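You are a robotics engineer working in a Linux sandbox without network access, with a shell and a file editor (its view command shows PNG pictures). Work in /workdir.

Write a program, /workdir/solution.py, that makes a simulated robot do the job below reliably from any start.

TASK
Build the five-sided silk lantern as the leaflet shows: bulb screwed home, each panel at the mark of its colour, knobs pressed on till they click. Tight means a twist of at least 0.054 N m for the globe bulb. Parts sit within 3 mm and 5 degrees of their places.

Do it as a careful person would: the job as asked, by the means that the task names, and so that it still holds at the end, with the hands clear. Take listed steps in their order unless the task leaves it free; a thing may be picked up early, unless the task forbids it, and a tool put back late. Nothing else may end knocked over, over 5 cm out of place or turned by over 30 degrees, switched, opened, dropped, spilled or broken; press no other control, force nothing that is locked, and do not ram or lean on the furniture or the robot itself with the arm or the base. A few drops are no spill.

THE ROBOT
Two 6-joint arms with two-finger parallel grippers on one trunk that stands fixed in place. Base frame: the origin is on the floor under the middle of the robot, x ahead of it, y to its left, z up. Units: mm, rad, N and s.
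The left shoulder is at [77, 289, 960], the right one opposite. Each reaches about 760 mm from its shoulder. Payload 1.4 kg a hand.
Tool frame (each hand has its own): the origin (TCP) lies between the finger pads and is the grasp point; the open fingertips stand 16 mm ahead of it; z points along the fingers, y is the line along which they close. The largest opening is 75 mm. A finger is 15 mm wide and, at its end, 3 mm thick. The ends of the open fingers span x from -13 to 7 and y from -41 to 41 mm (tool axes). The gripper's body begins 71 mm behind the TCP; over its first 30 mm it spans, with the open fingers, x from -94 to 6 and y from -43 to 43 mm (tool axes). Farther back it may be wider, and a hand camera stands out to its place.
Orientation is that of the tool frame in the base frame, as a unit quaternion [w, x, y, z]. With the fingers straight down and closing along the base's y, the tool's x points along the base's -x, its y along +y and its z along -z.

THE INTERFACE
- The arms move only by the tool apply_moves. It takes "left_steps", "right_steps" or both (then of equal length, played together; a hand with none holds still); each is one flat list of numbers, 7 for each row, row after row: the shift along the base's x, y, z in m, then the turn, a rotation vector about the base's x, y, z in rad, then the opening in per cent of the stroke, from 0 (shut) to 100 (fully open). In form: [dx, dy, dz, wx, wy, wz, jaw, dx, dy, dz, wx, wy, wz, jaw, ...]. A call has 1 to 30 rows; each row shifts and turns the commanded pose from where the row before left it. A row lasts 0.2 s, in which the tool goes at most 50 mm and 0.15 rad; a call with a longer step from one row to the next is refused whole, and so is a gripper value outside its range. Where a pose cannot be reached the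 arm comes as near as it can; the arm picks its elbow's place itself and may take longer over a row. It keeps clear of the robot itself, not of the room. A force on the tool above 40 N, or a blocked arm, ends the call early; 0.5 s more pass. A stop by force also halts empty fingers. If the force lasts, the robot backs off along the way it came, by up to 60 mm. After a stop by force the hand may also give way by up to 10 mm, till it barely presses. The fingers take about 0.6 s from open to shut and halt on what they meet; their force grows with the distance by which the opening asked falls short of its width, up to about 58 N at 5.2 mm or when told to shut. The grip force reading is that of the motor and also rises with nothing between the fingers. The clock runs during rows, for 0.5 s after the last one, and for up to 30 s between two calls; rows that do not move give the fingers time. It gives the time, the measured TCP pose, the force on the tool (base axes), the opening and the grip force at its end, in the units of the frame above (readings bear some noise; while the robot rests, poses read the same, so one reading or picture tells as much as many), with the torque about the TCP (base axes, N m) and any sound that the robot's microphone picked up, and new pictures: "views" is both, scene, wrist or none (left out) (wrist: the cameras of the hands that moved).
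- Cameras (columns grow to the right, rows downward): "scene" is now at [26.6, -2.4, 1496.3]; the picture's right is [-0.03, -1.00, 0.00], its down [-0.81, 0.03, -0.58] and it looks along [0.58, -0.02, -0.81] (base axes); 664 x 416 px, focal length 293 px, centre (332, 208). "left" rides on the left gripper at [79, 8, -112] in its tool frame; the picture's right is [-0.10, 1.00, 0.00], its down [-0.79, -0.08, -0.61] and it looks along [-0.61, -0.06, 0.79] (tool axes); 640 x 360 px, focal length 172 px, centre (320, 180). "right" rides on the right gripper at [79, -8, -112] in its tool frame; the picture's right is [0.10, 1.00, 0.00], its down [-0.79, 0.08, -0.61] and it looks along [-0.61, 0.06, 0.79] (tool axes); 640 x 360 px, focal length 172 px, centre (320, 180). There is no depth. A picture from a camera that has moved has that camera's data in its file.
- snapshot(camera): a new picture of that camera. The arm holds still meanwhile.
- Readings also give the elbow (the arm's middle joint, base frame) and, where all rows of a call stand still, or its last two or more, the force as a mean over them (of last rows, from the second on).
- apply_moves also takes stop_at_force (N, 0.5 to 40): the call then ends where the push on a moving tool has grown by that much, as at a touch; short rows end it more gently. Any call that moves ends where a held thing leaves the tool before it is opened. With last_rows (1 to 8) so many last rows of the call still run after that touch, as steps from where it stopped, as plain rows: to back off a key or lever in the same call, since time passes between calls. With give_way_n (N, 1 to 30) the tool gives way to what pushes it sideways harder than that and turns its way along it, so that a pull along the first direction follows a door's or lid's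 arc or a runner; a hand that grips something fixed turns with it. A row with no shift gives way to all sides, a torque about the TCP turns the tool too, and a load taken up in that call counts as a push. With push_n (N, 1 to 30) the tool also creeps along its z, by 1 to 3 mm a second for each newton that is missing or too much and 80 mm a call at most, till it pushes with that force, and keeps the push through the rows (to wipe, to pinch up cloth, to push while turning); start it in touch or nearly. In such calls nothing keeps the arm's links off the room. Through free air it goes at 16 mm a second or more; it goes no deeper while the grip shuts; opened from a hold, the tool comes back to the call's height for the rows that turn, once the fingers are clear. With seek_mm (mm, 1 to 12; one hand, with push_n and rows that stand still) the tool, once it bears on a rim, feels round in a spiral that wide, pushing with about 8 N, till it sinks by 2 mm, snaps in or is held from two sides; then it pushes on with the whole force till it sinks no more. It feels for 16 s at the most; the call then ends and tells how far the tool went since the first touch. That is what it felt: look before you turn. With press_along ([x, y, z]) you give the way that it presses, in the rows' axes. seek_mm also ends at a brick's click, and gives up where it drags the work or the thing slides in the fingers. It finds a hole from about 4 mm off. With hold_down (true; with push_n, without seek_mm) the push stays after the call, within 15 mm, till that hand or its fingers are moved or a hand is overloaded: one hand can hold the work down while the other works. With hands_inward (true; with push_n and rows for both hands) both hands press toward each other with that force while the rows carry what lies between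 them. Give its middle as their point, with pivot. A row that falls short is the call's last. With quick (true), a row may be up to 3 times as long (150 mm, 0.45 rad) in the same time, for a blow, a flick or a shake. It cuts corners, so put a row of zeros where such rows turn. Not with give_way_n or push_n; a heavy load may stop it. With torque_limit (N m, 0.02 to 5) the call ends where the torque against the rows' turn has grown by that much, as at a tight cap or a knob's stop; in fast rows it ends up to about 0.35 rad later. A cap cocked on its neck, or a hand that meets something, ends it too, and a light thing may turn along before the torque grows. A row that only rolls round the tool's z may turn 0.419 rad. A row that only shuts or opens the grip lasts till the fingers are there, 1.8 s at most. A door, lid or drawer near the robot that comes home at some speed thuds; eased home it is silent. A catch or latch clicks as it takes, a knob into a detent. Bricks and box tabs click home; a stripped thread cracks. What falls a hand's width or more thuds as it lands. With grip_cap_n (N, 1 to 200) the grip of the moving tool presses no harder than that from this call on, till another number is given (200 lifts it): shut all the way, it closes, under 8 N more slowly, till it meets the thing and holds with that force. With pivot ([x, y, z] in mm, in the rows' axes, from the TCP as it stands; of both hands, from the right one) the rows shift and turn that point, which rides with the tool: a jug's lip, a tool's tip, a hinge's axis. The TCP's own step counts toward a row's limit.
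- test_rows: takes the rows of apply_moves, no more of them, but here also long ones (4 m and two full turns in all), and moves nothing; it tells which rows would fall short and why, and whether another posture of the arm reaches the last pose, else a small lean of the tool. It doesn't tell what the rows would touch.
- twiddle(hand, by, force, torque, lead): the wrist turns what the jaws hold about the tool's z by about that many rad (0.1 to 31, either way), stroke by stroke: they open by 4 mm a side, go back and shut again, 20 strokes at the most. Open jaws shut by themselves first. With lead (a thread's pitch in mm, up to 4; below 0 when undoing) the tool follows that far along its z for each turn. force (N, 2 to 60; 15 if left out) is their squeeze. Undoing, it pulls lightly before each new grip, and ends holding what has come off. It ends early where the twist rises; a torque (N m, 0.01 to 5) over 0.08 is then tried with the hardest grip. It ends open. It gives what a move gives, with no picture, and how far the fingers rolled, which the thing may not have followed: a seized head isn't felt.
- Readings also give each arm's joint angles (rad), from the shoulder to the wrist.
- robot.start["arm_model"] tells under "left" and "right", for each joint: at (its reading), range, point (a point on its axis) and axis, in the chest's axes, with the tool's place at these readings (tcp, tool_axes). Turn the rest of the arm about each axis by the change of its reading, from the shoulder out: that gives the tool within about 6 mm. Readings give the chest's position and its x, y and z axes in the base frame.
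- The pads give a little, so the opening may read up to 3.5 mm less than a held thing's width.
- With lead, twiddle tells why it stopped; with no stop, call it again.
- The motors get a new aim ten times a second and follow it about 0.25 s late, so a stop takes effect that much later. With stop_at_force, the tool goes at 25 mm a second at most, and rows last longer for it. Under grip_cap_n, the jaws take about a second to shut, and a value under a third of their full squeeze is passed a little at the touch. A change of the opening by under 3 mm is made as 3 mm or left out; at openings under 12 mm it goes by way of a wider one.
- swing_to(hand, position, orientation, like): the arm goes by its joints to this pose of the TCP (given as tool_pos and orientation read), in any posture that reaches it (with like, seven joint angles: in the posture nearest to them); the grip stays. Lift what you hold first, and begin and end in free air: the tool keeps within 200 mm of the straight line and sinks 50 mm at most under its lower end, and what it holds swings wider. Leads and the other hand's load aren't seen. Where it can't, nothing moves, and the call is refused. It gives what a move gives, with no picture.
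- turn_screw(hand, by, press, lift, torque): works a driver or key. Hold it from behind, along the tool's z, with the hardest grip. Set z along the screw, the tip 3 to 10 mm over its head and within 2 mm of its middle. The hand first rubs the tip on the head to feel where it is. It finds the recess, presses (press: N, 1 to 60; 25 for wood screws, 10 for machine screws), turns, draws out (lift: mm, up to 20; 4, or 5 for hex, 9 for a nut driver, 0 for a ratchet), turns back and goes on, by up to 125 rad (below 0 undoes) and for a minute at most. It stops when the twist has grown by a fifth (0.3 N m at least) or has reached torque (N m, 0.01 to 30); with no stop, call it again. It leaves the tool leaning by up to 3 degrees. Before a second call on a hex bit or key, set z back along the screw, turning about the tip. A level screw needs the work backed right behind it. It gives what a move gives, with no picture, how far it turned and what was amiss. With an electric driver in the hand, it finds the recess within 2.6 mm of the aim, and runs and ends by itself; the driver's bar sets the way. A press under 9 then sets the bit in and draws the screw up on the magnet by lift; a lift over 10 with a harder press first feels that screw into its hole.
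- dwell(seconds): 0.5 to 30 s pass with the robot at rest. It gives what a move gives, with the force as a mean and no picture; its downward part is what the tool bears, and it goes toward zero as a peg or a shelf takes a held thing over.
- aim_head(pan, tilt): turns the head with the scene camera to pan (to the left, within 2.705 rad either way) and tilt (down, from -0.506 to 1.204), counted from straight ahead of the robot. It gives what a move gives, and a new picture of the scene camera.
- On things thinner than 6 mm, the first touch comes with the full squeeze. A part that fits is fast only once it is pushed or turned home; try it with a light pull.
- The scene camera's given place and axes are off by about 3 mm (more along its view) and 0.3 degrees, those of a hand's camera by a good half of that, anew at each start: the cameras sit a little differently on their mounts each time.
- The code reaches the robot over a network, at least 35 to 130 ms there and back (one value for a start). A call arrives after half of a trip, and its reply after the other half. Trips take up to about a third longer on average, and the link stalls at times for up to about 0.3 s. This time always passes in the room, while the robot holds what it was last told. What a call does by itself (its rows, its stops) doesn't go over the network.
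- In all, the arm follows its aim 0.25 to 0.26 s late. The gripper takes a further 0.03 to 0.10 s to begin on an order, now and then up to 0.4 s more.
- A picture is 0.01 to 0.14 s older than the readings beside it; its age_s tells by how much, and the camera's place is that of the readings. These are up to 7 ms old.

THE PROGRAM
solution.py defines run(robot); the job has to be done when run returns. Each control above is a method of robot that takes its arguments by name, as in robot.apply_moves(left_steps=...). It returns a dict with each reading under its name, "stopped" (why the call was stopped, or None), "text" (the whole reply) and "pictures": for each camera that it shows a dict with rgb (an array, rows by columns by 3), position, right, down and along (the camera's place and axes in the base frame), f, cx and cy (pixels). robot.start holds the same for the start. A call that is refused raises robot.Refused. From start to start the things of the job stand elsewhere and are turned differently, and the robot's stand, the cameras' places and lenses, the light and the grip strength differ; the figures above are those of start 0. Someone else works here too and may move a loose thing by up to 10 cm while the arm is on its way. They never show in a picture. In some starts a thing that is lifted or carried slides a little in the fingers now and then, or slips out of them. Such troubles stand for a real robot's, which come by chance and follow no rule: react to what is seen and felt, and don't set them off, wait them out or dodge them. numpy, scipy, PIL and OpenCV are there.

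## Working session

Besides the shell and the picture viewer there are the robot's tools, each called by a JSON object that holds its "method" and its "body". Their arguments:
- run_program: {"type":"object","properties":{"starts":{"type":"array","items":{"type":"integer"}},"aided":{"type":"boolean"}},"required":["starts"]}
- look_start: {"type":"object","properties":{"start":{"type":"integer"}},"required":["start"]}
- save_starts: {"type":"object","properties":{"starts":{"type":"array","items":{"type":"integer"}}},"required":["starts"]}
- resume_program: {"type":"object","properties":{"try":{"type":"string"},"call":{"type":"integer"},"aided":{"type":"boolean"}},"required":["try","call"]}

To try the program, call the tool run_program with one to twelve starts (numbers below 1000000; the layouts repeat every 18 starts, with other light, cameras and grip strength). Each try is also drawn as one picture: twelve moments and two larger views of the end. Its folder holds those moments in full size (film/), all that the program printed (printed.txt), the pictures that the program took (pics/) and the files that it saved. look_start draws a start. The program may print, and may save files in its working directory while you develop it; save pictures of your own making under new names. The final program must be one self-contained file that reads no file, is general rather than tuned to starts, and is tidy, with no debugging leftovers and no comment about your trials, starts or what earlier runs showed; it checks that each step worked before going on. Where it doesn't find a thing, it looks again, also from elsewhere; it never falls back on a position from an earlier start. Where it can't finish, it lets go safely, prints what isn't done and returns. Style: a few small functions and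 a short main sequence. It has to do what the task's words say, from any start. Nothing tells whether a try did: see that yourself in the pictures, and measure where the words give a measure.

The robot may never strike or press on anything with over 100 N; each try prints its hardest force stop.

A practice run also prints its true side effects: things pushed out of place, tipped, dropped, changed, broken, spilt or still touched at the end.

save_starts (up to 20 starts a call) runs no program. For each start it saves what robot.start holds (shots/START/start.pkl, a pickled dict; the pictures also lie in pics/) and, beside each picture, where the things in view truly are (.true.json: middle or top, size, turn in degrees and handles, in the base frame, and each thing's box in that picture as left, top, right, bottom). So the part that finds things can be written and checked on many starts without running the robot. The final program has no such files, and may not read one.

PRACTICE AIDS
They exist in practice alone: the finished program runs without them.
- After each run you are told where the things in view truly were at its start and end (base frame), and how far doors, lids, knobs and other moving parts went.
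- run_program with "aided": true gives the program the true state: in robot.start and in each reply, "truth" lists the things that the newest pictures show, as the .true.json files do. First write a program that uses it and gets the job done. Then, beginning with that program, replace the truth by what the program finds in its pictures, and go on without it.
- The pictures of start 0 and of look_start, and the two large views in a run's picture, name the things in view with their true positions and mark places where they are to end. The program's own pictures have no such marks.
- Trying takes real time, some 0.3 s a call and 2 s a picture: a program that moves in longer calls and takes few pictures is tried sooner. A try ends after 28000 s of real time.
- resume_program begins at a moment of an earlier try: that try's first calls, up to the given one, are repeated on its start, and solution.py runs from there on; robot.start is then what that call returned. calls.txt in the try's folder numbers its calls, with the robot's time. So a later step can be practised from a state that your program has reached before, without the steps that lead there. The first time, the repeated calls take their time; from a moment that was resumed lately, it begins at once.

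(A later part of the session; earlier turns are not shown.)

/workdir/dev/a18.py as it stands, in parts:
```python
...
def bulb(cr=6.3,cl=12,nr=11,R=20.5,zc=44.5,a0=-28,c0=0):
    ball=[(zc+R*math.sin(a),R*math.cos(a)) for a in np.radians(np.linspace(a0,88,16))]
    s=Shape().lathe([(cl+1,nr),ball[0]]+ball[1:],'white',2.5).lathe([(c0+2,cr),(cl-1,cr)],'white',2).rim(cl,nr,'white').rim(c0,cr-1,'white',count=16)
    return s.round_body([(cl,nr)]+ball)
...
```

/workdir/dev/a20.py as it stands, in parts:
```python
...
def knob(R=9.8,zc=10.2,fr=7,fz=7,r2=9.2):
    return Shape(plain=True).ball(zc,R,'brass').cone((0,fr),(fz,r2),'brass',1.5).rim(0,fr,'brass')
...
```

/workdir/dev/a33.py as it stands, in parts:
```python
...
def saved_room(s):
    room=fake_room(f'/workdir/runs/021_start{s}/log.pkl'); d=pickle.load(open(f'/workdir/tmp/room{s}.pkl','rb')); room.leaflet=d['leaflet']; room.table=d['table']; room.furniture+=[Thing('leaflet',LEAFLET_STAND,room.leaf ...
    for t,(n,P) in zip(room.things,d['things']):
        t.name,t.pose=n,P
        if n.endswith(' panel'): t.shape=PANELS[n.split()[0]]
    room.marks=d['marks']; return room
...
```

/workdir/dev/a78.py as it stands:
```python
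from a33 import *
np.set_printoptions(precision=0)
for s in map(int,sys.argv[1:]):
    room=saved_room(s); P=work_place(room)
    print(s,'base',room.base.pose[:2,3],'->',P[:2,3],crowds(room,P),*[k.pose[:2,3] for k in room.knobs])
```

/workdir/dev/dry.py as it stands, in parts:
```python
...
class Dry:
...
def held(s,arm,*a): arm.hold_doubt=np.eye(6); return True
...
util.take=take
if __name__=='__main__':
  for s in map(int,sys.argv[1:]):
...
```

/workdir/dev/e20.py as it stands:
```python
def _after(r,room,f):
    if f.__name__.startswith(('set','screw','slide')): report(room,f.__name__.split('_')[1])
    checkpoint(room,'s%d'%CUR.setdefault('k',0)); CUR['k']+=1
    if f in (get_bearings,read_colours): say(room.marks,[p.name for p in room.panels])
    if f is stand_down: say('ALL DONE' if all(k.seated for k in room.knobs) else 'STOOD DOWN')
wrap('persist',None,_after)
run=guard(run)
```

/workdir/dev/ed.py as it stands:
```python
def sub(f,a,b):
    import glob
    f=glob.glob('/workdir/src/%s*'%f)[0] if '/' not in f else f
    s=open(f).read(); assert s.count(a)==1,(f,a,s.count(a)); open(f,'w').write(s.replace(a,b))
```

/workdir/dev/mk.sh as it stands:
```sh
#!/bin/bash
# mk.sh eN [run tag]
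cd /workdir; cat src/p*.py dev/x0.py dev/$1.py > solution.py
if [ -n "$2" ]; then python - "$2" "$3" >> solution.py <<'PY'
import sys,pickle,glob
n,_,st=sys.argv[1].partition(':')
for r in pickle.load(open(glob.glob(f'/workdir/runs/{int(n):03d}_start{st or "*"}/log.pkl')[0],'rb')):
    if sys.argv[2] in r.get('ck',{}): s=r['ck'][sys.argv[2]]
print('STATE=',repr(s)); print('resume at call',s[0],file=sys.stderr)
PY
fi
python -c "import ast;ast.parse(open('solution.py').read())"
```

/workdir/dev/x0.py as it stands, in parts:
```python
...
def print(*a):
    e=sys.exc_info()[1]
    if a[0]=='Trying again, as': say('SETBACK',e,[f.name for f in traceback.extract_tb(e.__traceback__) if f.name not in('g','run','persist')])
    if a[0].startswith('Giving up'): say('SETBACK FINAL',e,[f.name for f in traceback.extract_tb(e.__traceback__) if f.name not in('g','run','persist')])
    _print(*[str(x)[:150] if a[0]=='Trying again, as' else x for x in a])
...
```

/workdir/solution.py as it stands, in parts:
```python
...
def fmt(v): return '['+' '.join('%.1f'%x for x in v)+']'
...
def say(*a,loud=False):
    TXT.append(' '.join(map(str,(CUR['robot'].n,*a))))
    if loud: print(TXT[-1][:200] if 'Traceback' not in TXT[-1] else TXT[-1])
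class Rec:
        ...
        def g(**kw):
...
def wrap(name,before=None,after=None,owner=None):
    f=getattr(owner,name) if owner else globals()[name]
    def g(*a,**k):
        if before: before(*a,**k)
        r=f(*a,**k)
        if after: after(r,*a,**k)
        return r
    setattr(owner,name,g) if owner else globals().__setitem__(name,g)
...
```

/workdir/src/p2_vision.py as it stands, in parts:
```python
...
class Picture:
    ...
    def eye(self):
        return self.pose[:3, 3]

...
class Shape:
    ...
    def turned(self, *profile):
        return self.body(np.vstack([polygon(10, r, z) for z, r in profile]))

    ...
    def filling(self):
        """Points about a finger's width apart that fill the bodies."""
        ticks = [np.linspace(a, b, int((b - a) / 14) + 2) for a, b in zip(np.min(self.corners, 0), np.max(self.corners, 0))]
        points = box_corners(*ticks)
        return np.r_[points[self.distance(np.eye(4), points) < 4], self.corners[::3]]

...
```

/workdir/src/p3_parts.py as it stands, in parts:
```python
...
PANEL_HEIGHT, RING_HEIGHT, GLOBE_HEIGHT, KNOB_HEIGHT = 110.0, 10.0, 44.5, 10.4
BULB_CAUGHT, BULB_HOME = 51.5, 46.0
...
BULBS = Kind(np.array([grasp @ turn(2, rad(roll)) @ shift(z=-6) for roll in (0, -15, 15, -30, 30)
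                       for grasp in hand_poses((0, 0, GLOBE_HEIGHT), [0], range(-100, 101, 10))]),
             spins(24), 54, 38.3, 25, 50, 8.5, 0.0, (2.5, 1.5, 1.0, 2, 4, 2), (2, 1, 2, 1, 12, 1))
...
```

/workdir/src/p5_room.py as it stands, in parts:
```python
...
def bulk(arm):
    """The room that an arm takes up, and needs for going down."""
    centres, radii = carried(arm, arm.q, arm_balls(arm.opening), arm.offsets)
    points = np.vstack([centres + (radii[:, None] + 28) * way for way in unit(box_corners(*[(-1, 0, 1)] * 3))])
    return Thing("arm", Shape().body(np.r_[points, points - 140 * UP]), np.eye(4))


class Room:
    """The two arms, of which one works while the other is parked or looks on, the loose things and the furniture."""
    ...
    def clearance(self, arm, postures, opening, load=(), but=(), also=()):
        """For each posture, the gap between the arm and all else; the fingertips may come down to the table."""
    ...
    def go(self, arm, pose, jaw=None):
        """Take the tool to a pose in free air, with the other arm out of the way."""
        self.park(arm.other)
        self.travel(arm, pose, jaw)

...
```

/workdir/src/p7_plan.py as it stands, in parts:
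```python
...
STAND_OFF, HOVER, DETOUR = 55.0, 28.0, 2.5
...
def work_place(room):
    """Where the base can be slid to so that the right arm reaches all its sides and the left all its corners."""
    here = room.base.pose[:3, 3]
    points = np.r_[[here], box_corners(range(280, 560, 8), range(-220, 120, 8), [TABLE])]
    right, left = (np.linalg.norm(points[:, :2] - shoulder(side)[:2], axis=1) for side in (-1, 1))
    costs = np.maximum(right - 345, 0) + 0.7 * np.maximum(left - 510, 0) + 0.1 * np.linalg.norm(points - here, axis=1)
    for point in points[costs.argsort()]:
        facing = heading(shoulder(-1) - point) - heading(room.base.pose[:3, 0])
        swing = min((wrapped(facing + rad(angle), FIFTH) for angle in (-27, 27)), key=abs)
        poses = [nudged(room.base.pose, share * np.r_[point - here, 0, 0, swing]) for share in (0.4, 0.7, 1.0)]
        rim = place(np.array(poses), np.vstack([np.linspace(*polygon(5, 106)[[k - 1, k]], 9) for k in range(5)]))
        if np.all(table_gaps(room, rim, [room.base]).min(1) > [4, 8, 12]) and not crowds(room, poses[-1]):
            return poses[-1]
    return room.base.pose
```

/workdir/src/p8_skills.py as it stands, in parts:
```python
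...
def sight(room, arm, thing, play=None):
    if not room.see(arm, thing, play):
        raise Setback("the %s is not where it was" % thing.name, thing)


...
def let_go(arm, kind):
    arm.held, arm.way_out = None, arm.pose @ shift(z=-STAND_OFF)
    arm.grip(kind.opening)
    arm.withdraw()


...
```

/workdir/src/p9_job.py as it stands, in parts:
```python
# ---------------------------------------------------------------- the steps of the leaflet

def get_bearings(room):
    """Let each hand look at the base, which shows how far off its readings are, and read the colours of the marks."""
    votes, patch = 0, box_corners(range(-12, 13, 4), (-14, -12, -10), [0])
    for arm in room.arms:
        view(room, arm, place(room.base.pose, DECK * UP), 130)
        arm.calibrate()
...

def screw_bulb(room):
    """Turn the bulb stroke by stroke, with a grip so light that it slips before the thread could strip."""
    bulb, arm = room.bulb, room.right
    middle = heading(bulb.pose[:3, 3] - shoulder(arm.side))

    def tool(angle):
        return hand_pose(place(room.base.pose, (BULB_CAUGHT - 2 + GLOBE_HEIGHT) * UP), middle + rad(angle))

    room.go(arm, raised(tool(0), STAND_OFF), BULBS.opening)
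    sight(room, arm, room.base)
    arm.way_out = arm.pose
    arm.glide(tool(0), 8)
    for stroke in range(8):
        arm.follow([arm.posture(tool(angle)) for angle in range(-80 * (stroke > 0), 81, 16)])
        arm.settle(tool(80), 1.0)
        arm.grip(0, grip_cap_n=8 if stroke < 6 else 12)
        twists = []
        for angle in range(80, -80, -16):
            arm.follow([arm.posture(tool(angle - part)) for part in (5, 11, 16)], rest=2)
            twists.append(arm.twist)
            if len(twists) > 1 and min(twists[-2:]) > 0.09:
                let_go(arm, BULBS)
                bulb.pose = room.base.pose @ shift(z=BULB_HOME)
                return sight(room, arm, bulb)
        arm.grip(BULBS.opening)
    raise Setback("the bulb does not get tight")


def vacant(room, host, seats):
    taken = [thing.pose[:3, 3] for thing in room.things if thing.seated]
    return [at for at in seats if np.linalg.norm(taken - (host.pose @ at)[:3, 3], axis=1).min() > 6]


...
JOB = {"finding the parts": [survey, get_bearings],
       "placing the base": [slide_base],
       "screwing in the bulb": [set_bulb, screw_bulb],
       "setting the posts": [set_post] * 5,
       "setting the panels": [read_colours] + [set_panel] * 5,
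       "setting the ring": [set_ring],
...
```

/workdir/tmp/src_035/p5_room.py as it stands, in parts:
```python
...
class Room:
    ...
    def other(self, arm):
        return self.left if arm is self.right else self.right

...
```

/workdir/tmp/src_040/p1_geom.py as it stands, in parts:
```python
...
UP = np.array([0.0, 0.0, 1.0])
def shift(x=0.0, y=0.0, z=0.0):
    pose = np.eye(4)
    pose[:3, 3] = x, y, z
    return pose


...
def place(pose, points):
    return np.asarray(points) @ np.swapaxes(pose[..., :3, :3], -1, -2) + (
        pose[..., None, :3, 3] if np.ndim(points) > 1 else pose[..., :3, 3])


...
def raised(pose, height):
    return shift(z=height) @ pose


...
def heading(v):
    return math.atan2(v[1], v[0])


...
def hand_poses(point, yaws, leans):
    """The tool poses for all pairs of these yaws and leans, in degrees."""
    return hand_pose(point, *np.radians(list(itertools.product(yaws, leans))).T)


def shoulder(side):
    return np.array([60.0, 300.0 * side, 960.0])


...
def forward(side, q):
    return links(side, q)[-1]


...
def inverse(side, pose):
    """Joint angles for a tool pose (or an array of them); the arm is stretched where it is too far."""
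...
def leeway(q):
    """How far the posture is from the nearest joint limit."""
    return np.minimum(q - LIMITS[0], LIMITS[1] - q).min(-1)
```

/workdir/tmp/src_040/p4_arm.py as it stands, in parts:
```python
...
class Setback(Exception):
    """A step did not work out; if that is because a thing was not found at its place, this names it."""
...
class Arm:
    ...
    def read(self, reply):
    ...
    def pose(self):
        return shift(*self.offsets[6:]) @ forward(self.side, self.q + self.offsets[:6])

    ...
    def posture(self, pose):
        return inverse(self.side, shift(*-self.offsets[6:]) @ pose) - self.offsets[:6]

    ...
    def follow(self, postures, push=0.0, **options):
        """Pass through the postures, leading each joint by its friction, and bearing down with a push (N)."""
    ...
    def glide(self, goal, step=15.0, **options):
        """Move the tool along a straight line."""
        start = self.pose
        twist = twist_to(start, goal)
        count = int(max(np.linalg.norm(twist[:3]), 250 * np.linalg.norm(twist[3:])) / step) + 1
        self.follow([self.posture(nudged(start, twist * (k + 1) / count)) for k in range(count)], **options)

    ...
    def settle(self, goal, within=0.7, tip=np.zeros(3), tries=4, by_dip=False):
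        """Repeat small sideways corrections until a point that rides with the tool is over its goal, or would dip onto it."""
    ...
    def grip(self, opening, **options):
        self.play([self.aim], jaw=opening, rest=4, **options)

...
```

View /workdir/tmp/a.png

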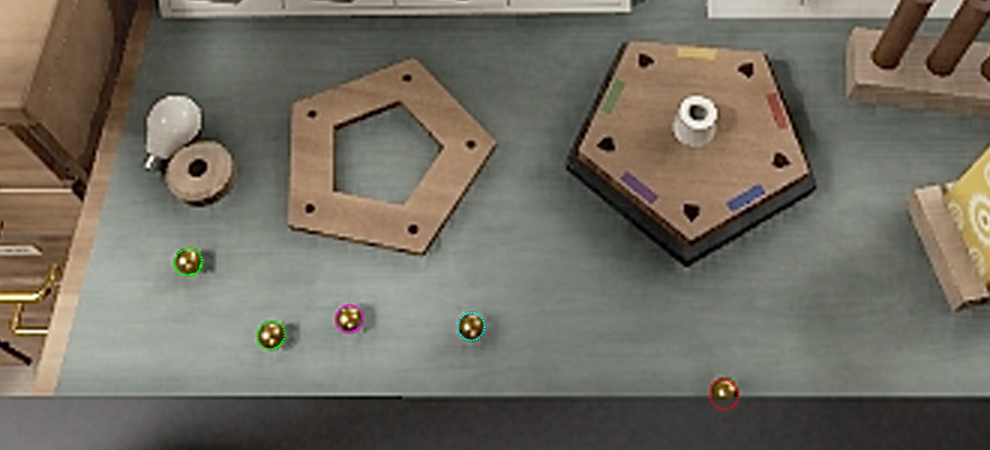

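```bash
cd /workdir/dev; export OMP_NUM_THREADS=1; cat > t.py <<'E'
from ed import sub
s=open('../src/p9_job.py').read()
i,j=s.index('def screw_bulb'),s.index('def vacant')
s=s[:i]+'''def on_globe(room, arm, lean, angles):
    """Tool poses that hold the globe of the bulb in its socket, turned by these angles from straight ahead of the arm."""
    globe = place(room.base.pose, (BULB_CAUGHT - 2 + GLOBE_HEIGHT) * UP)
    return hand_poses(globe, math.degrees(heading(globe - shoulder(arm.side))) + np.array(angles), [lean])


def screwing_plan(room):
    """The arm, the least lean and the widest sweep with which the bulb can be turned."""
    for lean, sweep, arm in itertools.product((0, 10, 20, 30), (80, 48), (room.right, room.left)):
        tools = on_globe(room, arm, lean, (0, 0, -sweep, sweep))
        tools[0] = tools[0] @ shift(z=-STAND_OFF)
        if leeway(arm.posture(tools)).min() > 0.08:
            return arm, lean, sweep
    raise Setback("the bulb is out of reach")


def screw_bulb(room):
    """Turn the bulb stroke by stroke, with a grip so light that it slips before the thread could strip."""
    (arm, lean, sweep), twists = screwing_plan(room), []
    room.go(arm, on_globe(room, arm, lean, [0])[0] @ shift(z=-STAND_OFF), BULBS.opening)
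    sight(room, arm, room.base)
    sight(room, arm, room.bulb)
    arm.way_out = arm.pose
    arm.glide(on_globe(room, arm, lean, [0])[0], 8)
    while len(twists) < 90:
        back = on_globe(room, arm, lean, range(-sweep if twists else 0, sweep + 1, 16))
        arm.follow(arm.posture(back))
        arm.settle(back[-1], 1.0)
        arm.grip(0, grip_cap_n=8 if len(twists) < 60 else 12)
        for angle in range(sweep, -sweep, -16):
            arm.follow(arm.posture(on_globe(room, arm, lean, (angle - 5, angle - 11, angle - 16))), rest=2)
            twists.append(arm.twist)
            if sum(twists[-3:]) > 3 * TIGHT:
                let_go(arm, BULBS)
                room.bulb.pose = room.base.pose @ shift(z=BULB_HOME)
                return sight(room, arm, room.bulb)
        arm.grip(BULBS.opening)
    raise Setback("the bulb does not get tight")


'''+s[j:]
s=s.replace('''of the leaflet

def get_bearings''','''of the leaflet

# The wrist's reading (N m) of a tight bulb: twice what is asked, as friction shows in it too.
TIGHT = 0.11


def get_bearings''')
open('../src/p9_job.py','w').write(s)
sub('p7','''    costs = np.maximum(right - 345, 0) + 0.7 * np.maximum(left - 510, 0) + 0.1 * np.linalg.norm(points - here, axis=1)
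''','''    knob = np.min([np.linalg.norm(points - knob.pose[:3, 3], axis=1) for knob in room.knobs], 0)
    costs = np.maximum([right - 345, left - 510, 155 - knob], 0).T @ [1, 0.7, 1.5] + 0.1 * np.linalg.norm(points - here, axis=1)
''')
E
python t.py; python a78.py $(seq 0 17) | cut -c1-50; cat > a80.py <<'E'
from dry import *
s=int(sys.argv[1]); room=saved_room(s); marks=room.marks; names=[p.name.split()[0] for p in room.panels]; d=Dry(room,room.robot.start); room.robot=room.left.robot=room.right.robot=d; room.parked=set()
ans=[marks,names]; util.matched=lambda v: ans.pop(0)
_r=Room.route
def route(s,arm,goal,margin):
    t=time.time(); r=_r(s,arm,goal,margin)
    if r is None:
        load=place(arm.hold,arm.held.shape.filling()) if arm.held else (); op=max(arm.opening,0 if arm.held else arm.jaw)
        print('FAIL',margin,arm.q*57.3,goal*57.3,'%.1fs'%(time.time()-t),forward(arm.side,goal)[:3,3]); print(s.clearance(arm,np.linspace(arm.q,goal,21),op,load).round())
        for j in range(6): print(j,s.clearance(arm,goal+np.outer([-.3,-.2,-.1,-.05,0,.05,.1,.2,.3],np.eye(6)[j]),op,load).round())
    return r
Room.route=route
for f in sum(JOB.values(),[])[1:]+[stand_down]: f(room)
print(*OUT)
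E
python a80.py 1 2>&1 | grep -v "^ \+[A-Za-z^~]" | tail -22 & python a80.py 11 2>&1 | grep -v "^ \+[A-Za-z^~]" | tail -22; wait
```

```text
0 base [538. -43.] -> [ 432. -108.] False [357. 33
1 base [ 386. -119.] -> [408. -92.] False [283. 27
2 base [ 388. -173.] -> [ 336. -180.] False [323. 
3 base [ 339. -151.] -> [ 328. -132.] False [193. 
4 base [479.  45.] -> [464.  -4.] False [398. 378.
5 base [ 394. -104.] -> [ 352. -116.] False [272. 
6 base [ 332. -131.] -> [ 332. -131.] False [237. 
7 base [469. -82.] -> [ 384. -100.] False [306. 25
8 base [386. -97.] -> [ 400. -116.] False [255. -8
9 base [440. -29.] -> [392. -92.] False [384. 134.
10 base [438. -10.] -> [336. -52.] False [332. 138
11 base [ 484. -123.] -> [ 392. -148.] False [329.
12 base [346.  70.] -> [312.  36.] False [218. 345
13 base [ 330. -141.] -> [ 328. -132.] False [209.
14 base [ 432. -100.] -> [ 352. -116.] False [361.
15 base [401.  -7.] -> [328. -84.] False [297. 210
16 base [421. -34.] -> [392. -92.] False [395. 289
17 base [459.  17.] -> [440.  12.] False [441. 473
FAIL 16.0 [-39.13  -0.73 103.    77.74  90.06 -39.18] [60.14 64.58 49.99 75.72 72.75 58.58] 7.1s [ 207.24 -127.56  812.03]
[ 41.  60.  57.  53.  50.  36.  17.  39.  36.  48.  38.  37.  38.  38.  12.  -3. -10. -18. -16. -27.   3.]
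0 [-25. -24. -32. -12.   3.   2. -21. -68. -79.]
1 [ 45.  36.   2.   3.   3.  -7.  -4. -19. -58.]
2 [ 18.  -1.   0.   2.   3.  -3.  -3.  -5. -20.]
3 [-4. -1.  1.  2.  3.  2.  1. -2. -8.]
4 [-12.  -1.   4.   4.   3.  -1.  -5. -13. -20.]
5 [1. 1. 2. 3. 3. 4. 4. 4. 4.]
bu:l0.7(24>50) po:r0.5(20>20) po:r0.3(20>20) po:r0.2(10>10) po:r0.4(20>20) po:r0.2(10>10) po:r0.1(10>10) ye:r0.8(30>30) bl:r0.9(30>30) gr:r1.5(30>30) re:r0.3(10>10) pu:r0.4(20>20) ri:r0.2(10>10) kn:l0.9(20>20) kn:l1.2(20>20) kn:r0.9(10>10) kn:r0.9(10>10) kn:l1.2(20>20) kn:r1.4(20>20)
FAIL 16.0 [ 51.55  28.49 121.14  -9.22  84.58  -6.5 ] [46.86 44.63 55.8  39.64 87.84 -2.59] 9.5s [ 451.95 -124.52  950.08]
[ 10.  -1. -11. -14. -12. -15. -17. -14. -15. -10. -10. -11.  -9.  -7.  -6.  -7.   1.   3.  10.  18.  26.]
0 [34. 34. 34. 29. 26. 29. 27. 17. 26.]
1 [ 72.  64.  46.  54.  26.  -1. -10. -12. -21.]
2 [ 67.  62.  50.  45.  26.   7.  -4.  -7. -12.]
3 [46. 44. 39. 32. 26. 20. 16. 12. -1.]
4 [34. 31. 26. 26. 26. 26. 26. 30. 34.]
5 [26. 26. 26. 26. 26. 26. 26. 26. 26.]
FAIL 8.0 [ 51.55  28.49 121.14  -9.22  84.58  -6.5 ] [46.86 44.63 55.8  39.64 87.84 -2.59] 9.8s [ 451.95 -124.52  950.08]
[ 10.  -1. -11. -14. -12. -15. -17. -14. -15. -10. -10. -11.  -9.  -7.  -6.  -7.   1.   3.  10.  18.  26.]
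0 [34. 34. 34. 29. 26. 29. 27. 17. 26.]
1 [ 72.  64.  46.  54.  26.  -1. -10. -12. -21.]
2 [ 67.  62.  50.  45.  26.   7.  -4.  -7. -12.]
3 [46. 44. 39. 32. 26. 20. 16. 12. -1.]
4 [34. 31. 26. 26. 26. 26. 26. 30. 34.]
5 [26. 26. 26. 26. 26. 26. 26. 26. 26.]
Traceback (most recent call last):
util.Setback: no way for the left arm
```

```bash
cd /workdir/dev; export OMP_NUM_THREADS=1; cat > t.py <<'E'
from ed import sub
sub('p7','''    knob = np.min([np.linalg.norm(points - knob.pose[:3, 3], axis=1) for knob in room.knobs], 0)
    costs = np.maximum([right - 345, left - 510, 155 - knob], 0).T @ [1, 0.7, 1.5] + 0.1 * np.linalg.norm(points - here, axis=1)
''','''    costs = np.maximum(right - 345, 0) + 0.7 * np.maximum(left - 510, 0) + 0.1 * np.linalg.norm(points - here, axis=1)
''')
s=open('../src/p5_room.py').read()
i,j=s.index('    def route('),s.index('    def go(')
s=s[:i]+'''    def waypoints(self, arm, ends):
        """Batches of postures to pass through: first some above and behind both ends, then ever wider scattered ones."""
        clear = [inverse(arm.side, raised(pose, rise) @ shift(z=-back)) for pose in forward(arm.side, ends)
                 for rise in (0, 60, 130, 200) for back in (0, 80)]
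        clear += [end - [0, rise, 0, 0, 0, 0] for end in ends for rise in (0.15, 0.3, 0.5)]
        yield np.array([[swing, *q[1:]] for q in clear for swing in ends[:, 0]])
        for scatter in (0.12, 0.25, 0.4, 0.6):
            yield ends[0] + self.random.uniform(-0.1, 1.1, (100, 1)) * (ends[1] - ends[0]) + self.random.normal(0, scatter, (100, 6))

    def route(self, arm, goal, margin):
        """Postures that lead to the goal posture past everything, from a roadmap that is checked as needed."""
        load = place(arm.hold, arm.held.shape.filling()) if arm.held else ()
        opening = max(arm.opening, 0 if arm.held else arm.jaw)
        also = [bulk(other) for other in self.arms if other is not arm and other.name not in self.parked]
        nodes = ends = np.array([arm.q, goal])
        at_ends, blocked = self.clearance(arm, ends, opening, load, also=also) - 1.5, set()

        def free(postures):
            allowed = (at_ends + 2.5 * margin * np.abs(postures[:, None] - ends).max(-1)).min(1)
            return self.clearance(arm, postures, opening, load, also=also) > np.minimum(allowed, margin)

        for fresh in self.waypoints(arm, ends):
            nodes = np.r_[nodes, fresh[(leeway(fresh) > 0.05) & free(fresh)]]
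            lengths = np.linalg.norm((nodes[:, None] - nodes) * [1, 1, 1, 0.5, 0.5, 0.25], axis=2) + 0.15
            for _ in range(80):
                tolls = 0.1 * np.bincount([node for edge in blocked for node in edge], minlength=len(nodes))
                for a, b in blocked:
                    lengths[a, b] = lengths[b, a] = np.inf
                before, path = dijkstra(lengths + tolls, indices=1, return_predecessors=True)[1], [0]
                while path[-1] != 1 and before[path[-1]] >= 0:
                    path.append(before[path[-1]])
                if path[-1] != 1:
                    break
                bad = [(a, b) for a, b in zip(path, path[1:])
                       if not free(np.linspace(nodes[a], nodes[b], int(lengths[a, b] / 0.025))).all()]
                if not bad:
                    return nodes[path[1:]]
                blocked.update(bad)
        return None

'''+s[j:]
open('../src/p5_room.py','w').write(s)
s=open('dry.py').read()
s=s.replace("if __name__=='__main__':","""_r=Room.route
def route(s,arm,goal,margin):
    t=time.time(); r=_r(s,arm,goal,margin)
    if r is None: OUT.append('FAIL%d'%margin)
    elif time.time()-t>1.5 or len(r)>3: OUT.append('[%d,%.0fs]'%(len(r),time.time()-t))
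    return r
Room.route=route
_sp=util.screwing_plan
def sp(room): r=_sp(room); OUT.append('screw:%s%d/%d'%(r[0].name[0],*r[1:])); return r
util.screwing_plan=sp
if __name__=='__main__':""")
open('dry.py','w').write(s)
E
python t.py; cat > dryall.sh <<'E'
export OMP_NUM_THREADS=1; cd /workdir/dev
(python dry.py 0 1 2 3 4 5 6 7 8 > ../tmp/d1.txt 2>&1 &  python dry.py 9 10 11 12 13 14 15 16 17 > ../tmp/d2.txt 2>&1; wait); cat ../tmp/d1.txt ../tmp/d2.txt | sed -E 's/ [a-z]{2}:[lr]0\.[0-9]\([0-9>]*\)/./g' | cut -c1-520
E
bash dryall.sh
```

```text
0. screw:r0/80...... ye:r1.1(10>10) [3,2s] bl:r1.1(40>40)...... kn:l1.6(40>40). kn:r1.0(20>20) calls 258 15s
1. screw:r0/80........ gr:r1.5(30>30).... kn:l1.2(20>20).. kn:l1.2(20>20) [3,3s] kn:r1.4(20>20) calls 263 19s
2. screw:r0/80............... kn:l1.8(40>40) [2,2s] calls 247 13s
3. screw:r0/80........... kn:l1.2(20>20).. kn:r1.2(20>20). calls 243 14s
4 bu:l1.6(30>80) screw:r0/80...... ye:r1.3(20>20) bl:r1.5(50>50)....... kn:r1.0(20>20) kn:l1.9(40>40) calls 259 15s
5.. screw:r0/80................ calls 253 22s
6. screw:r0/80............. kn:r1.2(20>20). kn:r1.2(20>20) calls 242 12s
7. screw:r0/80 po:r1.1(20>20)............ kn:l1.2(30>30).. calls 247 11s
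8 bu:l1.7(14>70) screw:r0/80........... kn:r1.0(20>20)... kn:l1.6(40>40) calls 242 14s
9. screw:r0/80.............. kn:l1.2(30>30).. calls 260 14s
10. screw:r0/80................ calls 246 13s
11. screw:r0/80 po:r2.3(0>0).............. kn:l1.7(40>40) calls 247 13s
12. screw:r0/80...... pu:r1.4(30>30)..... kn:l1.2(20>20). kn:l1.2(20>20) kn:l1.3(20>20) [3,6s] calls 242 21s
13. screw:r0/80..... [3,2s]...... kn:l1.3(20>20). kn:r1.2(20>20).. calls 242 13s
14. screw:r0/80................ calls 246 11s
15. screw:r0/80.............. kn:r1.4(20>20) kn:r1.2(20>20) calls 245 14s
16. screw:r0/80.............. kn:l1.2(30>30).. calls 255 14s
17 bu:l1.3(17>80) screw:r10/80.. po:r1.0(40>40)... ye:l1.5(50>50).. !!no grasp takes the red panel to its place ['set_panel', 'build_in', 'bring', 'next_move'] calls 180 9s
```

```bash
cd /workdir/dev; sed -i "s/^wrap('persist',None,_after)/wrap('screwing_plan',None,lambda r,room: say('  screw',r[0].name,*r[1:]))\nwrap('persist',None,_after)/" e20.py; ./mk.sh e20; cp -r ../src ../tmp/src_041
```

```text
(no output)
```

{"method": "run_program", "body": {"starts": [4,5,8,12,1,11], "aided": true}}

```text
start 4: the program ran to its end; ended at 7 s after 5 calls; force stops 0; side effects: none; picture: runs/041_start4/film.png
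truly, at the start (base frame, mm): lantern base middle [488.0, 45.0, 770.0], turned -84.0 degrees; grooved post middle [559.0, -179.0, 816.0], turned -177.0 degrees; blue silk panel middle [408.0, -182.0, 801.0], turned 27.0 degrees; grooved post middle [561.0, -224.0, 816.0], turned -177.0 degrees; red silk panel middle [443.0, -250.0, 801.0], turned 27.0 degrees; grooved post middle [563.0, -269.0, 816.0], turned -177.0 degrees; yellow silk panel middle [394.0, -154.0, 801.0], turned 27.0 degrees; grooved post middle [565.0, -314.0, 816.0], turned -177.0 degrees; green silk panel middle [427.0, -218.0, 801.0], turned 27.0 degrees; grooved post middle [567.0, -359.0, 816.0], turned -177.0 degrees; purple silk panel middle [458.0, -278.0, 801.0], turned 27.0 degrees; five-sided crown ring middle [523.0, 287.0, 745.0], turned 94.0 degrees; globe bulb middle [499.0, 422.0, 756.0], turned -120.0 degrees; brass ball knob middle [323.0, 63.0, 750.0], turned -137.0 degrees; brass ball knob middle [334.0, 126.0, 750.0], turned 153.0 degrees; brass ball knob middle [299.0, 185.0, 750.0], turned -99.0 degrees
truly, at the end (base frame, mm): lantern base middle [488.0, 45.0, 770.0], turned -84.0 degrees; grooved post middle [559.0, -179.0, 816.0], turned -177.0 degrees; blue silk panel middle [408.0, -182.0, 801.0], turned 27.0 degrees; grooved post middle [561.0, -224.0, 816.0], turned -177.0 degrees; red silk panel middle [443.0, -250.0, 801.0], turned 27.0 degrees; grooved post middle [563.0, -269.0, 816.0], turned -177.0 degrees; yellow silk panel middle [394.0, -154.0, 801.0], turned 27.0 degrees; grooved post middle [565.0, -314.0, 816.0], turned -177.0 degrees; green silk panel middle [427.0, -218.0, 801.0], turned 27.0 degrees; grooved post middle [567.0, -359.0, 816.0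], turned -177.0 degrees; purple silk panel middle [458.0, -278.0, 801.0], turned 27.0 degrees; five-sided crown ring middle [523.0, 287.0, 745.0], turned 94.0 degrees; globe bulb middle [499.0, 422.0, 756.0], turned -120.0 degrees; brass ball knob middle [323.0, 63.0, 750.0], turned -137.0 degrees; brass ball knob middle [334.0, 126.0, 750.0], turned 153.0 degrees; brass ball knob middle [299.0, 185.0, 750.0], turned -99.0 degrees
5 Traceback (most recent call last):
  File "solution.py", line 1712, in run
    try: f(Rec(robot))
         ~^^^^^^^^^^^^
  File "solution.py", line 1675, in run
    persist(room, step)
    ~~~~~~~^^^^^^^^^^^^
  File "solution.py", line 1746, in g
    r=f(*a,**k)
  File "solution.py", line 1642, in persist
    return step(room)
  File "solution.py", line 1103, in survey
    if not believe(room, thing, spot(room, thing, picture)) and thing.name in ("base", "panel rack", "post rack"):
                                ~~~~^^^^^^^^^^^^^^^^^^^^^^
  File "solution.py", line 1747, in g
    if after: after(r,*a,**k)
              ~~~~~^^^^^^^^^^
  File "solution.py", line 1807, in <lambda>
    wrap('spot',None,lambda r,room,thing,pic: say('  spot',thing.name,r,fmt(thing.pose[:3,3]),'%.2f'%CUR['clar']))
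                                                                                              ~~~~~~^~~~~~~~~~~~
TypeError: only length-1 arrays can be converted to Python scalars

start 5: the program ran to its end; ended at 8 s after 5 calls; force stops 0; side effects: none; picture: runs/041_start5/film.png
truly, at the start (base frame, mm): lantern base middle [383.0, -102.0, 770.0], turned 89.0 degrees; grooved post middle [487.0, -286.0, 816.0], turned -172.0 degrees; blue silk panel middle [325.0, -359.0, 801.0], turned 5.0 degrees; grooved post middle [493.0, -331.0, 816.0], turned -172.0 degrees; red silk panel middle [331.0, -435.0, 801.0], turned 5.0 degrees; grooved post middle [500.0, -375.0, 816.0], turned -172.0 degrees; yellow silk panel middle [322.0, -328.0, 801.0], turned 5.0 degrees; grooved post middle [506.0, -420.0, 816.0], turned -172.0 degrees; green silk panel middle [328.0, -400.0, 801.0], turned 5.0 degrees; grooved post middle [512.0, -465.0, 816.0], turned -172.0 degrees; purple silk panel middle [334.0, -467.0, 801.0], turned 5.0 degrees; five-sided crown ring middle [459.0, 109.0, 745.0], turned -90.0 degrees; globe bulb middle [456.0, 291.0, 756.0], turned -93.0 degrees; brass ball knob middle [271.0, 33.0, 750.0], turned -7.0 degrees; brass ball knob middle [341.0, 55.0, 750.0], turned 126.0 degrees; brass ball knob middle [344.0, 112.0, 750.0], turned -35.0 degrees
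truly, at the end (base frame, mm): lantern base middle [383.0, -102.0, 770.0], turned 89.0 degrees; grooved post middle [487.0, -286.0, 816.0], turned -172.0 degrees; blue silk panel middle [325.0, -359.0, 801.0], turned 5.0 degrees; grooved post middle [493.0, -331.0, 816.0], turned -172.0 degrees; red silk panel middle [331.0, -435.0, 801.0], turned 5.0 degrees; grooved post middle [500.0, -375.0, 816.0], turned -172.0 degrees; yellow silk panel middle [322.0, -328.0, 801.0], turned 5.0 degrees; grooved post middle [506.0, -420.0, 816.0], turned -172.0 degrees; green silk panel middle [328.0, -400.0, 801.0], turned 5.0 degrees; grooved post middle [512.0, -465.0, 816.0], turned -172.0 degrees; purple silk panel middle [334.0, -467.0, 801.0], turned 5.0 degrees; five-sided crown ring middle [459.0, 109.0, 745.0], turned -90.0 degrees; globe bulb middle [456.0, 291.0, 756.0], turned -93.0 degrees; brass ball knob middle [271.0, 33.0, 750.0], turned -7.0 degrees; brass ball knob middle [341.0, 55.0, 750.0], turned 126.0 degrees; brass ball knob middle [344.0, 112.0, 750.0], turned -35.0 degrees
5 Traceback (most recent call last):
  File "solution.py", line 1712, in run
    try: f(Rec(robot))
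         ~^^^^^^^^^^^^
  File "solution.py", line 1675, in run
    persist(room, step)
    ~~~~~~~^^^^^^^^^^^^
  File "solution.py", line 1746, in g
    r=f(*a,**k)
  File "solution.py", line 1642, in persist
    return step(room)
  File "solution.py", line 1103, in survey
    if not believe(room, thing, spot(room, thing, picture)) and thing.name in ("base", "panel rack", "post rack"):
                                ~~~~^^^^^^^^^^^^^^^^^^^^^^
  File "solution.py", line 1747, in g
    if after: after(r,*a,**k)
              ~~~~~^^^^^^^^^^
  File "solution.py", line 1807, in <lambda>
    wrap('spot',None,lambda r,room,thing,pic: say('  spot',thing.name,r,fmt(thing.pose[:3,3]),'%.2f'%CUR['clar']))
                                                                                              ~~~~~~^~~~~~~~~~~~
TypeError: only length-1 arrays can be converted to Python scalars

start 8: the program ran to its end; ended at 8 s after 5 calls; force stops 0; side effects: none; picture: runs/041_start8/film.png
truly, at the start (base frame, mm): lantern base middle [394.0, -98.0, 770.0], turned -91.0 degrees; grooved post middle [445.0, -245.0, 816.0], turned 176.0 degrees; blue silk panel middle [311.0, -389.0, 801.0], turned 2.0 degrees; grooved post middle [442.0, -290.0, 816.0], turned 176.0 degrees; red silk panel middle [313.0, -466.0, 801.0], turned 2.0 degrees; grooved post middle [439.0, -335.0, 816.0], turned 176.0 degrees; yellow silk panel middle [310.0, -358.0, 801.0], turned 2.0 degrees; grooved post middle [436.0, -380.0, 816.0], turned 176.0 degrees; green silk panel middle [312.0, -430.0, 801.0], turned 2.0 degrees; grooved post middle [433.0, -425.0, 816.0], turned 176.0 degrees; purple silk panel middle [314.0, -497.0, 801.0], turned 2.0 degrees; five-sided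 crown ring middle [397.0, 122.0, 745.0], turned -92.0 degrees; globe bulb middle [288.0, 293.0, 757.0], turned -65.0 degrees; brass ball knob middle [253.0, -88.0, 750.0], turned 9.0 degrees; brass ball knob middle [251.0, -25.0, 750.0], turned -175.0 degrees; brass ball knob middle [242.0, 73.0, 750.0], turned -83.0 degrees
truly, at the end (base frame, mm): lantern base middle [394.0, -98.0, 770.0], turned -91.0 degrees; grooved post middle [445.0, -245.0, 816.0], turned 176.0 degrees; blue silk panel middle [311.0, -389.0, 801.0], turned 2.0 degrees; grooved post middle [442.0, -290.0, 816.0], turned 176.0 degrees; red silk panel middle [313.0, -466.0, 801.0], turned 2.0 degrees; grooved post middle [439.0, -335.0, 816.0], turned 176.0 degrees; yellow silk panel middle [310.0, -358.0, 801.0], turned 2.0 degrees; grooved post middle [436.0, -380.0, 816.0], turned 176.0 degrees; green silk panel middle [312.0, -430.0, 801.0], turned 2.0 degrees; grooved post middle [433.0, -425.0, 816.0], turned 176.0 degrees; purple silk panel middle [314.0, -497.0, 801.0], turned 2.0 degrees; five-sided crown ring middle [397.0, 122.0, 745.0], turned -92.0 degrees; globe bulb middle [288.0, 293.0, 757.0], turned -65.0 degrees; brass ball knob middle [253.0, -88.0, 750.0], turned 9.0 degrees; brass ball knob middle [251.0, -25.0, 750.0], turned -175.0 degrees; brass ball knob middle [242.0, 73.0, 750.0], turned -83.0 degrees
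5 Traceback (most recent call last):
  File "solution.py", line 1712, in run
    try: f(Rec(robot))
         ~^^^^^^^^^^^^
  File "solution.py", line 1675, in run
    persist(room, step)
    ~~~~~~~^^^^^^^^^^^^
  File "solution.py", line 1746, in g
    r=f(*a,**k)
  File "solution.py", line 1642, in persist
    return step(room)
  File "solution.py", line 1103, in survey
    if not believe(room, thing, spot(room, thing, picture)) and thing.name in ("base", "panel rack", "post rack"):
                                ~~~~^^^^^^^^^^^^^^^^^^^^^^
  File "solution.py", line 1747, in g
    if after: after(r,*a,**k)
              ~~~~~^^^^^^^^^^
  File "solution.py", line 1807, in <lambda>
    wrap('spot',None,lambda r,room,thing,pic: say('  spot',thing.name,r,fmt(thing.pose[:3,3]),'%.2f'%CUR['clar']))
                                                                                              ~~~~~~^~~~~~~~~~~~
TypeError: only length-1 arrays can be converted to Python scalars

start 12: the program ran to its end; ended at 6 s after 5 calls; force stops 0; side effects: none; picture: runs/041_start12/film.png
truly, at the start (base frame, mm): lantern base middle [347.0, 73.0, 770.0], turned 2.0 degrees; grooved post middle [425.0, -71.0, 816.0], turned -172.0 degrees; blue silk panel middle [296.0, -148.0, 801.0], turned 14.0 degrees; grooved post middle [432.0, -116.0, 816.0], turned -172.0 degrees; red silk panel middle [315.0, -222.0, 801.0], turned 14.0 degrees; grooved post middle [438.0, -160.0, 816.0], turned -172.0 degrees; yellow silk panel middle [289.0, -118.0, 801.0], turned 14.0 degrees; grooved post middle [445.0, -205.0, 816.0], turned -172.0 degrees; green silk panel middle [306.0, -187.0, 801.0], turned 14.0 degrees; grooved post middle [451.0, -250.0, 816.0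], turned -172.0 degrees; purple silk panel middle [323.0, -253.0, 801.0], turned 14.0 degrees; five-sided crown ring middle [391.0, 306.0, 745.0], turned -179.0 degrees; globe bulb middle [450.0, 468.0, 756.0], turned -29.0 degrees; brass ball knob middle [203.0, 133.0, 750.0], turned 167.0 degrees; brass ball knob middle [241.0, 238.0, 750.0], turned -89.0 degrees; brass ball knob middle [193.0, 228.0, 750.0], turned -155.0 degrees
truly, at the end (base frame, mm): lantern base middle [347.0, 73.0, 770.0], turned 2.0 degrees; grooved post middle [425.0, -71.0, 816.0], turned -172.0 degrees; blue silk panel middle [296.0, -148.0, 801.0], turned 14.0 degrees; grooved post middle [432.0, -116.0, 816.0], turned -172.0 degrees; red silk panel middle [315.0, -222.0, 801.0], turned 14.0 degrees; grooved post middle [438.0, -160.0, 816.0], turned -172.0 degrees; yellow silk panel middle [289.0, -118.0, 801.0], turned 14.0 degrees; grooved post middle [445.0, -205.0, 816.0], turned -172.0 degrees; green silk panel middle [306.0, -187.0, 801.0], turned 14.0 degrees; grooved post middle [451.0, -250.0, 816.0], turned -172.0 degrees; purple silk panel middle [323.0, -253.0, 801.0], turned 14.0 degrees; five-sided crown ring middle [391.0, 306.0, 745.0], turned -179.0 degrees; globe bulb middle [450.0, 468.0, 756.0], turned -29.0 degrees; brass ball knob middle [203.0, 133.0, 750.0], turned 167.0 degrees; brass ball knob middle [241.0, 238.0, 750.0], turned -89.0 degrees; brass ball knob middle [193.0, 228.0, 750.0], turned -155.0 degrees
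5 Traceback (most recent call last):
  File "solution.py", line 1712, in run
    try: f(Rec(robot))
         ~^^^^^^^^^^^^
  File "solution.py", line 1675, in run
    persist(room, step)
    ~~~~~~~^^^^^^^^^^^^
  File "solution.py", line 1746, in g
    r=f(*a,**k)
  File "solution.py", line 1642, in persist
    return step(room)
  File "solution.py", line 1103, in survey
    if not believe(room, thing, spot(room, thing, picture)) and thing.name in ("base", "panel rack", "post rack"):
                                ~~~~^^^^^^^^^^^^^^^^^^^^^^
  File "solution.py", line 1747, in g
    if after: after(r,*a,**k)
              ~~~~~^^^^^^^^^^
  File "solution.py", line 1807, in <lambda>
    wrap('spot',None,lambda r,room,thing,pic: say('  spot',thing.name,r,fmt(thing.pose[:3,3]),'%.2f'%CUR['clar']))
                                                                                              ~~~~~~^~~~~~~~~~~~
TypeError: only length-1 arrays can be converted to Python scalars

start 1: the program ran to its end; ended at 9 s after 5 calls; force stops 0; side effects: none; picture: runs/041_start1/film.png
truly, at the start (base frame, mm): lantern base middle [378.0, -112.0, 770.0], turned 84.0 degrees; grooved post middle [456.0, -280.0, 816.0], turned 172.0 degrees; blue silk panel middle [306.0, -347.0, 801.0], turned 12.0 degrees; grooved post middle [449.0, -324.0, 816.0], turned 172.0 degrees; red silk panel middle [322.0, -422.0, 801.0], turned 12.0 degrees; grooved post middle [442.0, -369.0, 816.0], turned 172.0 degrees; yellow silk panel middle [299.0, -316.0, 801.0], turned 12.0 degrees; grooved post middle [436.0, -413.0, 816.0], turned 172.0 degrees; green silk panel middle [314.0, -387.0, 801.0], turned 12.0 degrees; grooved post middle [429.0, -458.0, 816.0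], turned 172.0 degrees; purple silk panel middle [329.0, -453.0, 801.0], turned 12.0 degrees; five-sided crown ring middle [386.0, 137.0, 745.0], turned -102.0 degrees; globe bulb middle [391.0, 316.0, 756.0], turned 115.0 degrees; brass ball knob middle [189.0, -122.0, 750.0], turned -76.0 degrees; brass ball knob middle [241.0, 152.0, 750.0], turned -52.0 degrees; brass ball knob middle [236.0, 61.0, 750.0], turned -118.0 degrees
truly, at the end (base frame, mm): lantern base middle [378.0, -112.0, 770.0], turned 84.0 degrees; grooved post middle [456.0, -280.0, 816.0], turned 172.0 degrees; blue silk panel middle [306.0, -347.0, 801.0], turned 12.0 degrees; grooved post middle [449.0, -324.0, 816.0], turned 172.0 degrees; red silk panel middle [322.0, -422.0, 801.0], turned 12.0 degrees; grooved post middle [442.0, -369.0, 816.0], turned 172.0 degrees; yellow silk panel middle [299.0, -316.0, 801.0], turned 12.0 degrees; grooved post middle [436.0, -413.0, 816.0], turned 172.0 degrees; green silk panel middle [314.0, -387.0, 801.0], turned 12.0 degrees; grooved post middle [429.0, -458.0, 816.0], turned 172.0 degrees; purple silk panel middle [329.0, -453.0, 801.0], turned 12.0 degrees; five-sided crown ring middle [386.0, 137.0, 745.0], turned -102.0 degrees; globe bulb middle [391.0, 316.0, 756.0], turned 115.0 degrees; brass ball knob middle [189.0, -122.0, 750.0], turned -76.0 degrees; brass ball knob middle [241.0, 152.0, 750.0], turned -52.0 degrees; brass ball knob middle [236.0, 61.0, 750.0], turned -118.0 degrees
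5 Traceback (most recent call last):
  File "solution.py", line 1712, in run
    try: f(Rec(robot))
         ~^^^^^^^^^^^^
  File "solution.py", line 1675, in run
    persist(room, step)
    ~~~~~~~^^^^^^^^^^^^
  File "solution.py", line 1746, in g
    r=f(*a,**k)
  File "solution.py", line 1642, in persist
    return step(room)
  File "solution.py", line 1103, in survey
    if not believe(room, thing, spot(room, thing, picture)) and thing.name in ("base", "panel rack", "post rack"):
                                ~~~~^^^^^^^^^^^^^^^^^^^^^^
  File "solution.py", line 1747, in g
    if after: after(r,*a,**k)
              ~~~~~^^^^^^^^^^
  File "solution.py", line 1807, in <lambda>
    wrap('spot',None,lambda r,room,thing,pic: say('  spot',thing.name,r,fmt(thing.pose[:3,3]),'%.2f'%CUR['clar']))
                                                                                              ~~~~~~^~~~~~~~~~~~
TypeError: only length-1 arrays can be converted to Python scalars

start 11: the program ran to its end; ended at 8 s after 5 calls; force stops 0; side effects: none; picture: runs/041_start11/film.png
truly, at the start (base frame, mm): lantern base middle [490.0, -120.0, 770.0], turned -90.0 degrees; grooved post middle [549.0, -274.0, 816.0], turned 176.0 degrees; blue silk panel middle [339.0, -306.0, 801.0], turned 7.0 degrees; grooved post middle [546.0, -319.0, 816.0], turned 176.0 degrees; red silk panel middle [348.0, -382.0, 801.0], turned 7.0 degrees; grooved post middle [542.0, -364.0, 816.0], turned 176.0 degrees; yellow silk panel middle [335.0, -275.0, 801.0], turned 7.0 degrees; grooved post middle [539.0, -408.0, 816.0], turned 176.0 degrees; green silk panel middle [344.0, -347.0, 801.0], turned 7.0 degrees; grooved post middle [535.0, -453.0, 816.0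], turned 176.0 degrees; purple silk panel middle [352.0, -414.0, 801.0], turned 7.0 degrees; five-sided crown ring middle [502.0, 89.0, 745.0], turned 178.0 degrees; globe bulb middle [537.0, 308.0, 756.0], turned 112.0 degrees; brass ball knob middle [367.0, 10.0, 750.0], turned 1.0 degrees; brass ball knob middle [327.0, -55.0, 750.0], turned -90.0 degrees; brass ball knob middle [347.0, 77.0, 750.0], turned 73.0 degrees
truly, at the end (base frame, mm): lantern base middle [490.0, -120.0, 770.0], turned -90.0 degrees; grooved post middle [549.0, -274.0, 816.0], turned 176.0 degrees; blue silk panel middle [339.0, -306.0, 801.0], turned 7.0 degrees; grooved post middle [546.0, -319.0, 816.0], turned 176.0 degrees; red silk panel middle [348.0, -382.0, 801.0], turned 7.0 degrees; grooved post middle [542.0, -364.0, 816.0], turned 176.0 degrees; yellow silk panel middle [335.0, -275.0, 801.0], turned 7.0 degrees; grooved post middle [539.0, -408.0, 816.0], turned 176.0 degrees; green silk panel middle [344.0, -347.0, 801.0], turned 7.0 degrees; grooved post middle [535.0, -453.0, 816.0], turned 176.0 degrees; purple silk panel middle [352.0, -414.0, 801.0], turned 7.0 degrees; five-sided crown ring middle [502.0, 89.0, 745.0], turned 178.0 degrees; globe bulb middle [537.0, 308.0, 756.0], turned 112.0 degrees; brass ball knob middle [367.0, 10.0, 750.0], turned 1.0 degrees; brass ball knob middle [327.0, -55.0, 750.0], turned -90.0 degrees; brass ball knob middle [347.0, 77.0, 750.0], turned 73.0 degrees
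5 Traceback (most recent call last):
  File "solution.py", line 1712, in run
    try: f(Rec(robot))
         ~^^^^^^^^^^^^
  File "solution.py", line 1675, in run
    persist(room, step)
    ~~~~~~~^^^^^^^^^^^^
  File "solution.py", line 1746, in g
    r=f(*a,**k)
  File "solution.py", line 1642, in persist
    return step(room)
  File "solution.py", line 1103, in survey
    if not believe(room, thing, spot(room, thing, picture)) and thing.name in ("base", "panel rack", "post rack"):
                                ~~~~^^^^^^^^^^^^^^^^^^^^^^
  File "solution.py", line 1747, in g
    if after: after(r,*a,**k)
              ~~~~~^^^^^^^^^^
  File "solution.py", line 1807, in <lambda>
    wrap('spot',None,lambda r,room,thing,pic: say('  spot',thing.name,r,fmt(thing.pose[:3,3]),'%.2f'%CUR['clar']))
                                                                                              ~~~~~~^~~~~~~~~~~~
TypeError: only length-1 arrays can be converted to Python scalars
```

```bash
cd /workdir/dev; export OMP_NUM_THREADS=1; python - <<'E'
import re
s=open('e20.py').read()
s=re.sub(r"wrap\('spot',.*\n","wrap('spot',None,lambda r,room,thing,pic: say('  spot',thing.name,fmt(r.pose[:3,3]),'%.2f'%r.clarity))\n",s)
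s=re.sub(r"wrap\('best_fit',.*\n","",s)
open('e20.py','w').write(s)
E
grep -n "spot\|best_fit\|screwing" e20.py; cat > smoke.py <<'E'
# replays the replies of an old run (same start) through solution.py until they run out of step
import pickle,sys,cv2,os,runpy
L=pickle.load(open('/workdir/runs/040_start2/log.pkl','rb'))
for r in L:
    for p in r['pictures'].values():
        if p['rgb'].ndim<3: p['rgb']=cv2.imdecode(p['rgb'],1)
class Done(BaseException): pass
class R:
    Refused=KeyError; start=L[0]; k=0
    def __getattr__(s,name):
        def f(**kw):
            for j in range(R.k+1,len(L)):
                if L[j]['call']==name:
                    R.k=j
                    if j>int(sys.argv[1]): raise Done
                    return L[j]
        return f
os.chdir('/workdir/tmp'); g=runpy.run_path('/workdir/solution.py')
try: g['run'](R())
except Done: print('smoke ok',R.k)
E
./mk.sh e20; python smoke.py 30; tail -5 ../tmp/say.txt
```

```text
6:wrap('screwing_plan',None,lambda r,room: say('  screw',r[0].name,*r[1:]))
5 kdir/solution.py", line 1712, in run
    try: f(Rec(robot))
         ~^^^^^^^^^^^^
  File "/workdir/solution.py", line 1675, in run
    persist(room, step)
    ~~~~~~~^^^^^^^^^^^^
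  File "/workdir/s
  File "/workdir/solution.py", line 1807, in <lambda>
    wrap('spot',None,lambda r,room,thing,pic: say('  spot',thing.name,r,fmt(thing.pose[:3,3]),'%.2f'%CUR['clar']))
                                                                                              ~~~~~~^~~~~~~~~~~~
TypeError: only length-1 arrays can be converted to Python scalars
```

```bash
cd /workdir/dev; export OMP_NUM_THREADS=1; python - <<'E'
import re
s=open('x0.py').read()
s=re.sub(r"wrap\('spot',.*\n","wrap('spot',None,lambda r,room,thing,pic: say('  spot',thing.name,fmt(r.pose[:3,3]),'%.2f'%r.clarity))\n",s)
s=re.sub(r"wrap\('best_fit',.*\n","",s)
open('x0.py','w').write(s)
E
./mk.sh e20; python smoke.py 30; tail -5 ../tmp/say.txt
```

```text
smoke ok 31
21     r see base 274/0.87 [-3.8 1.4 -0.4 0.3 0.3 7.2] 
23     r see base 300/0.93 [-0.3 0.1 0.3 0.2 0.2 0.3] 
25     r see base 301/0.93 [-0.6 0.4 -0.0 0.4 0.2 -0.4] 
27     r see base 292/0.90 [-0.6 0.8 -0.4 0.4 0.5 -0.2] 
29     r see base 289/0.89 [-0.5 0.2 -0.0 0.4 0.4 -0.4] 
```

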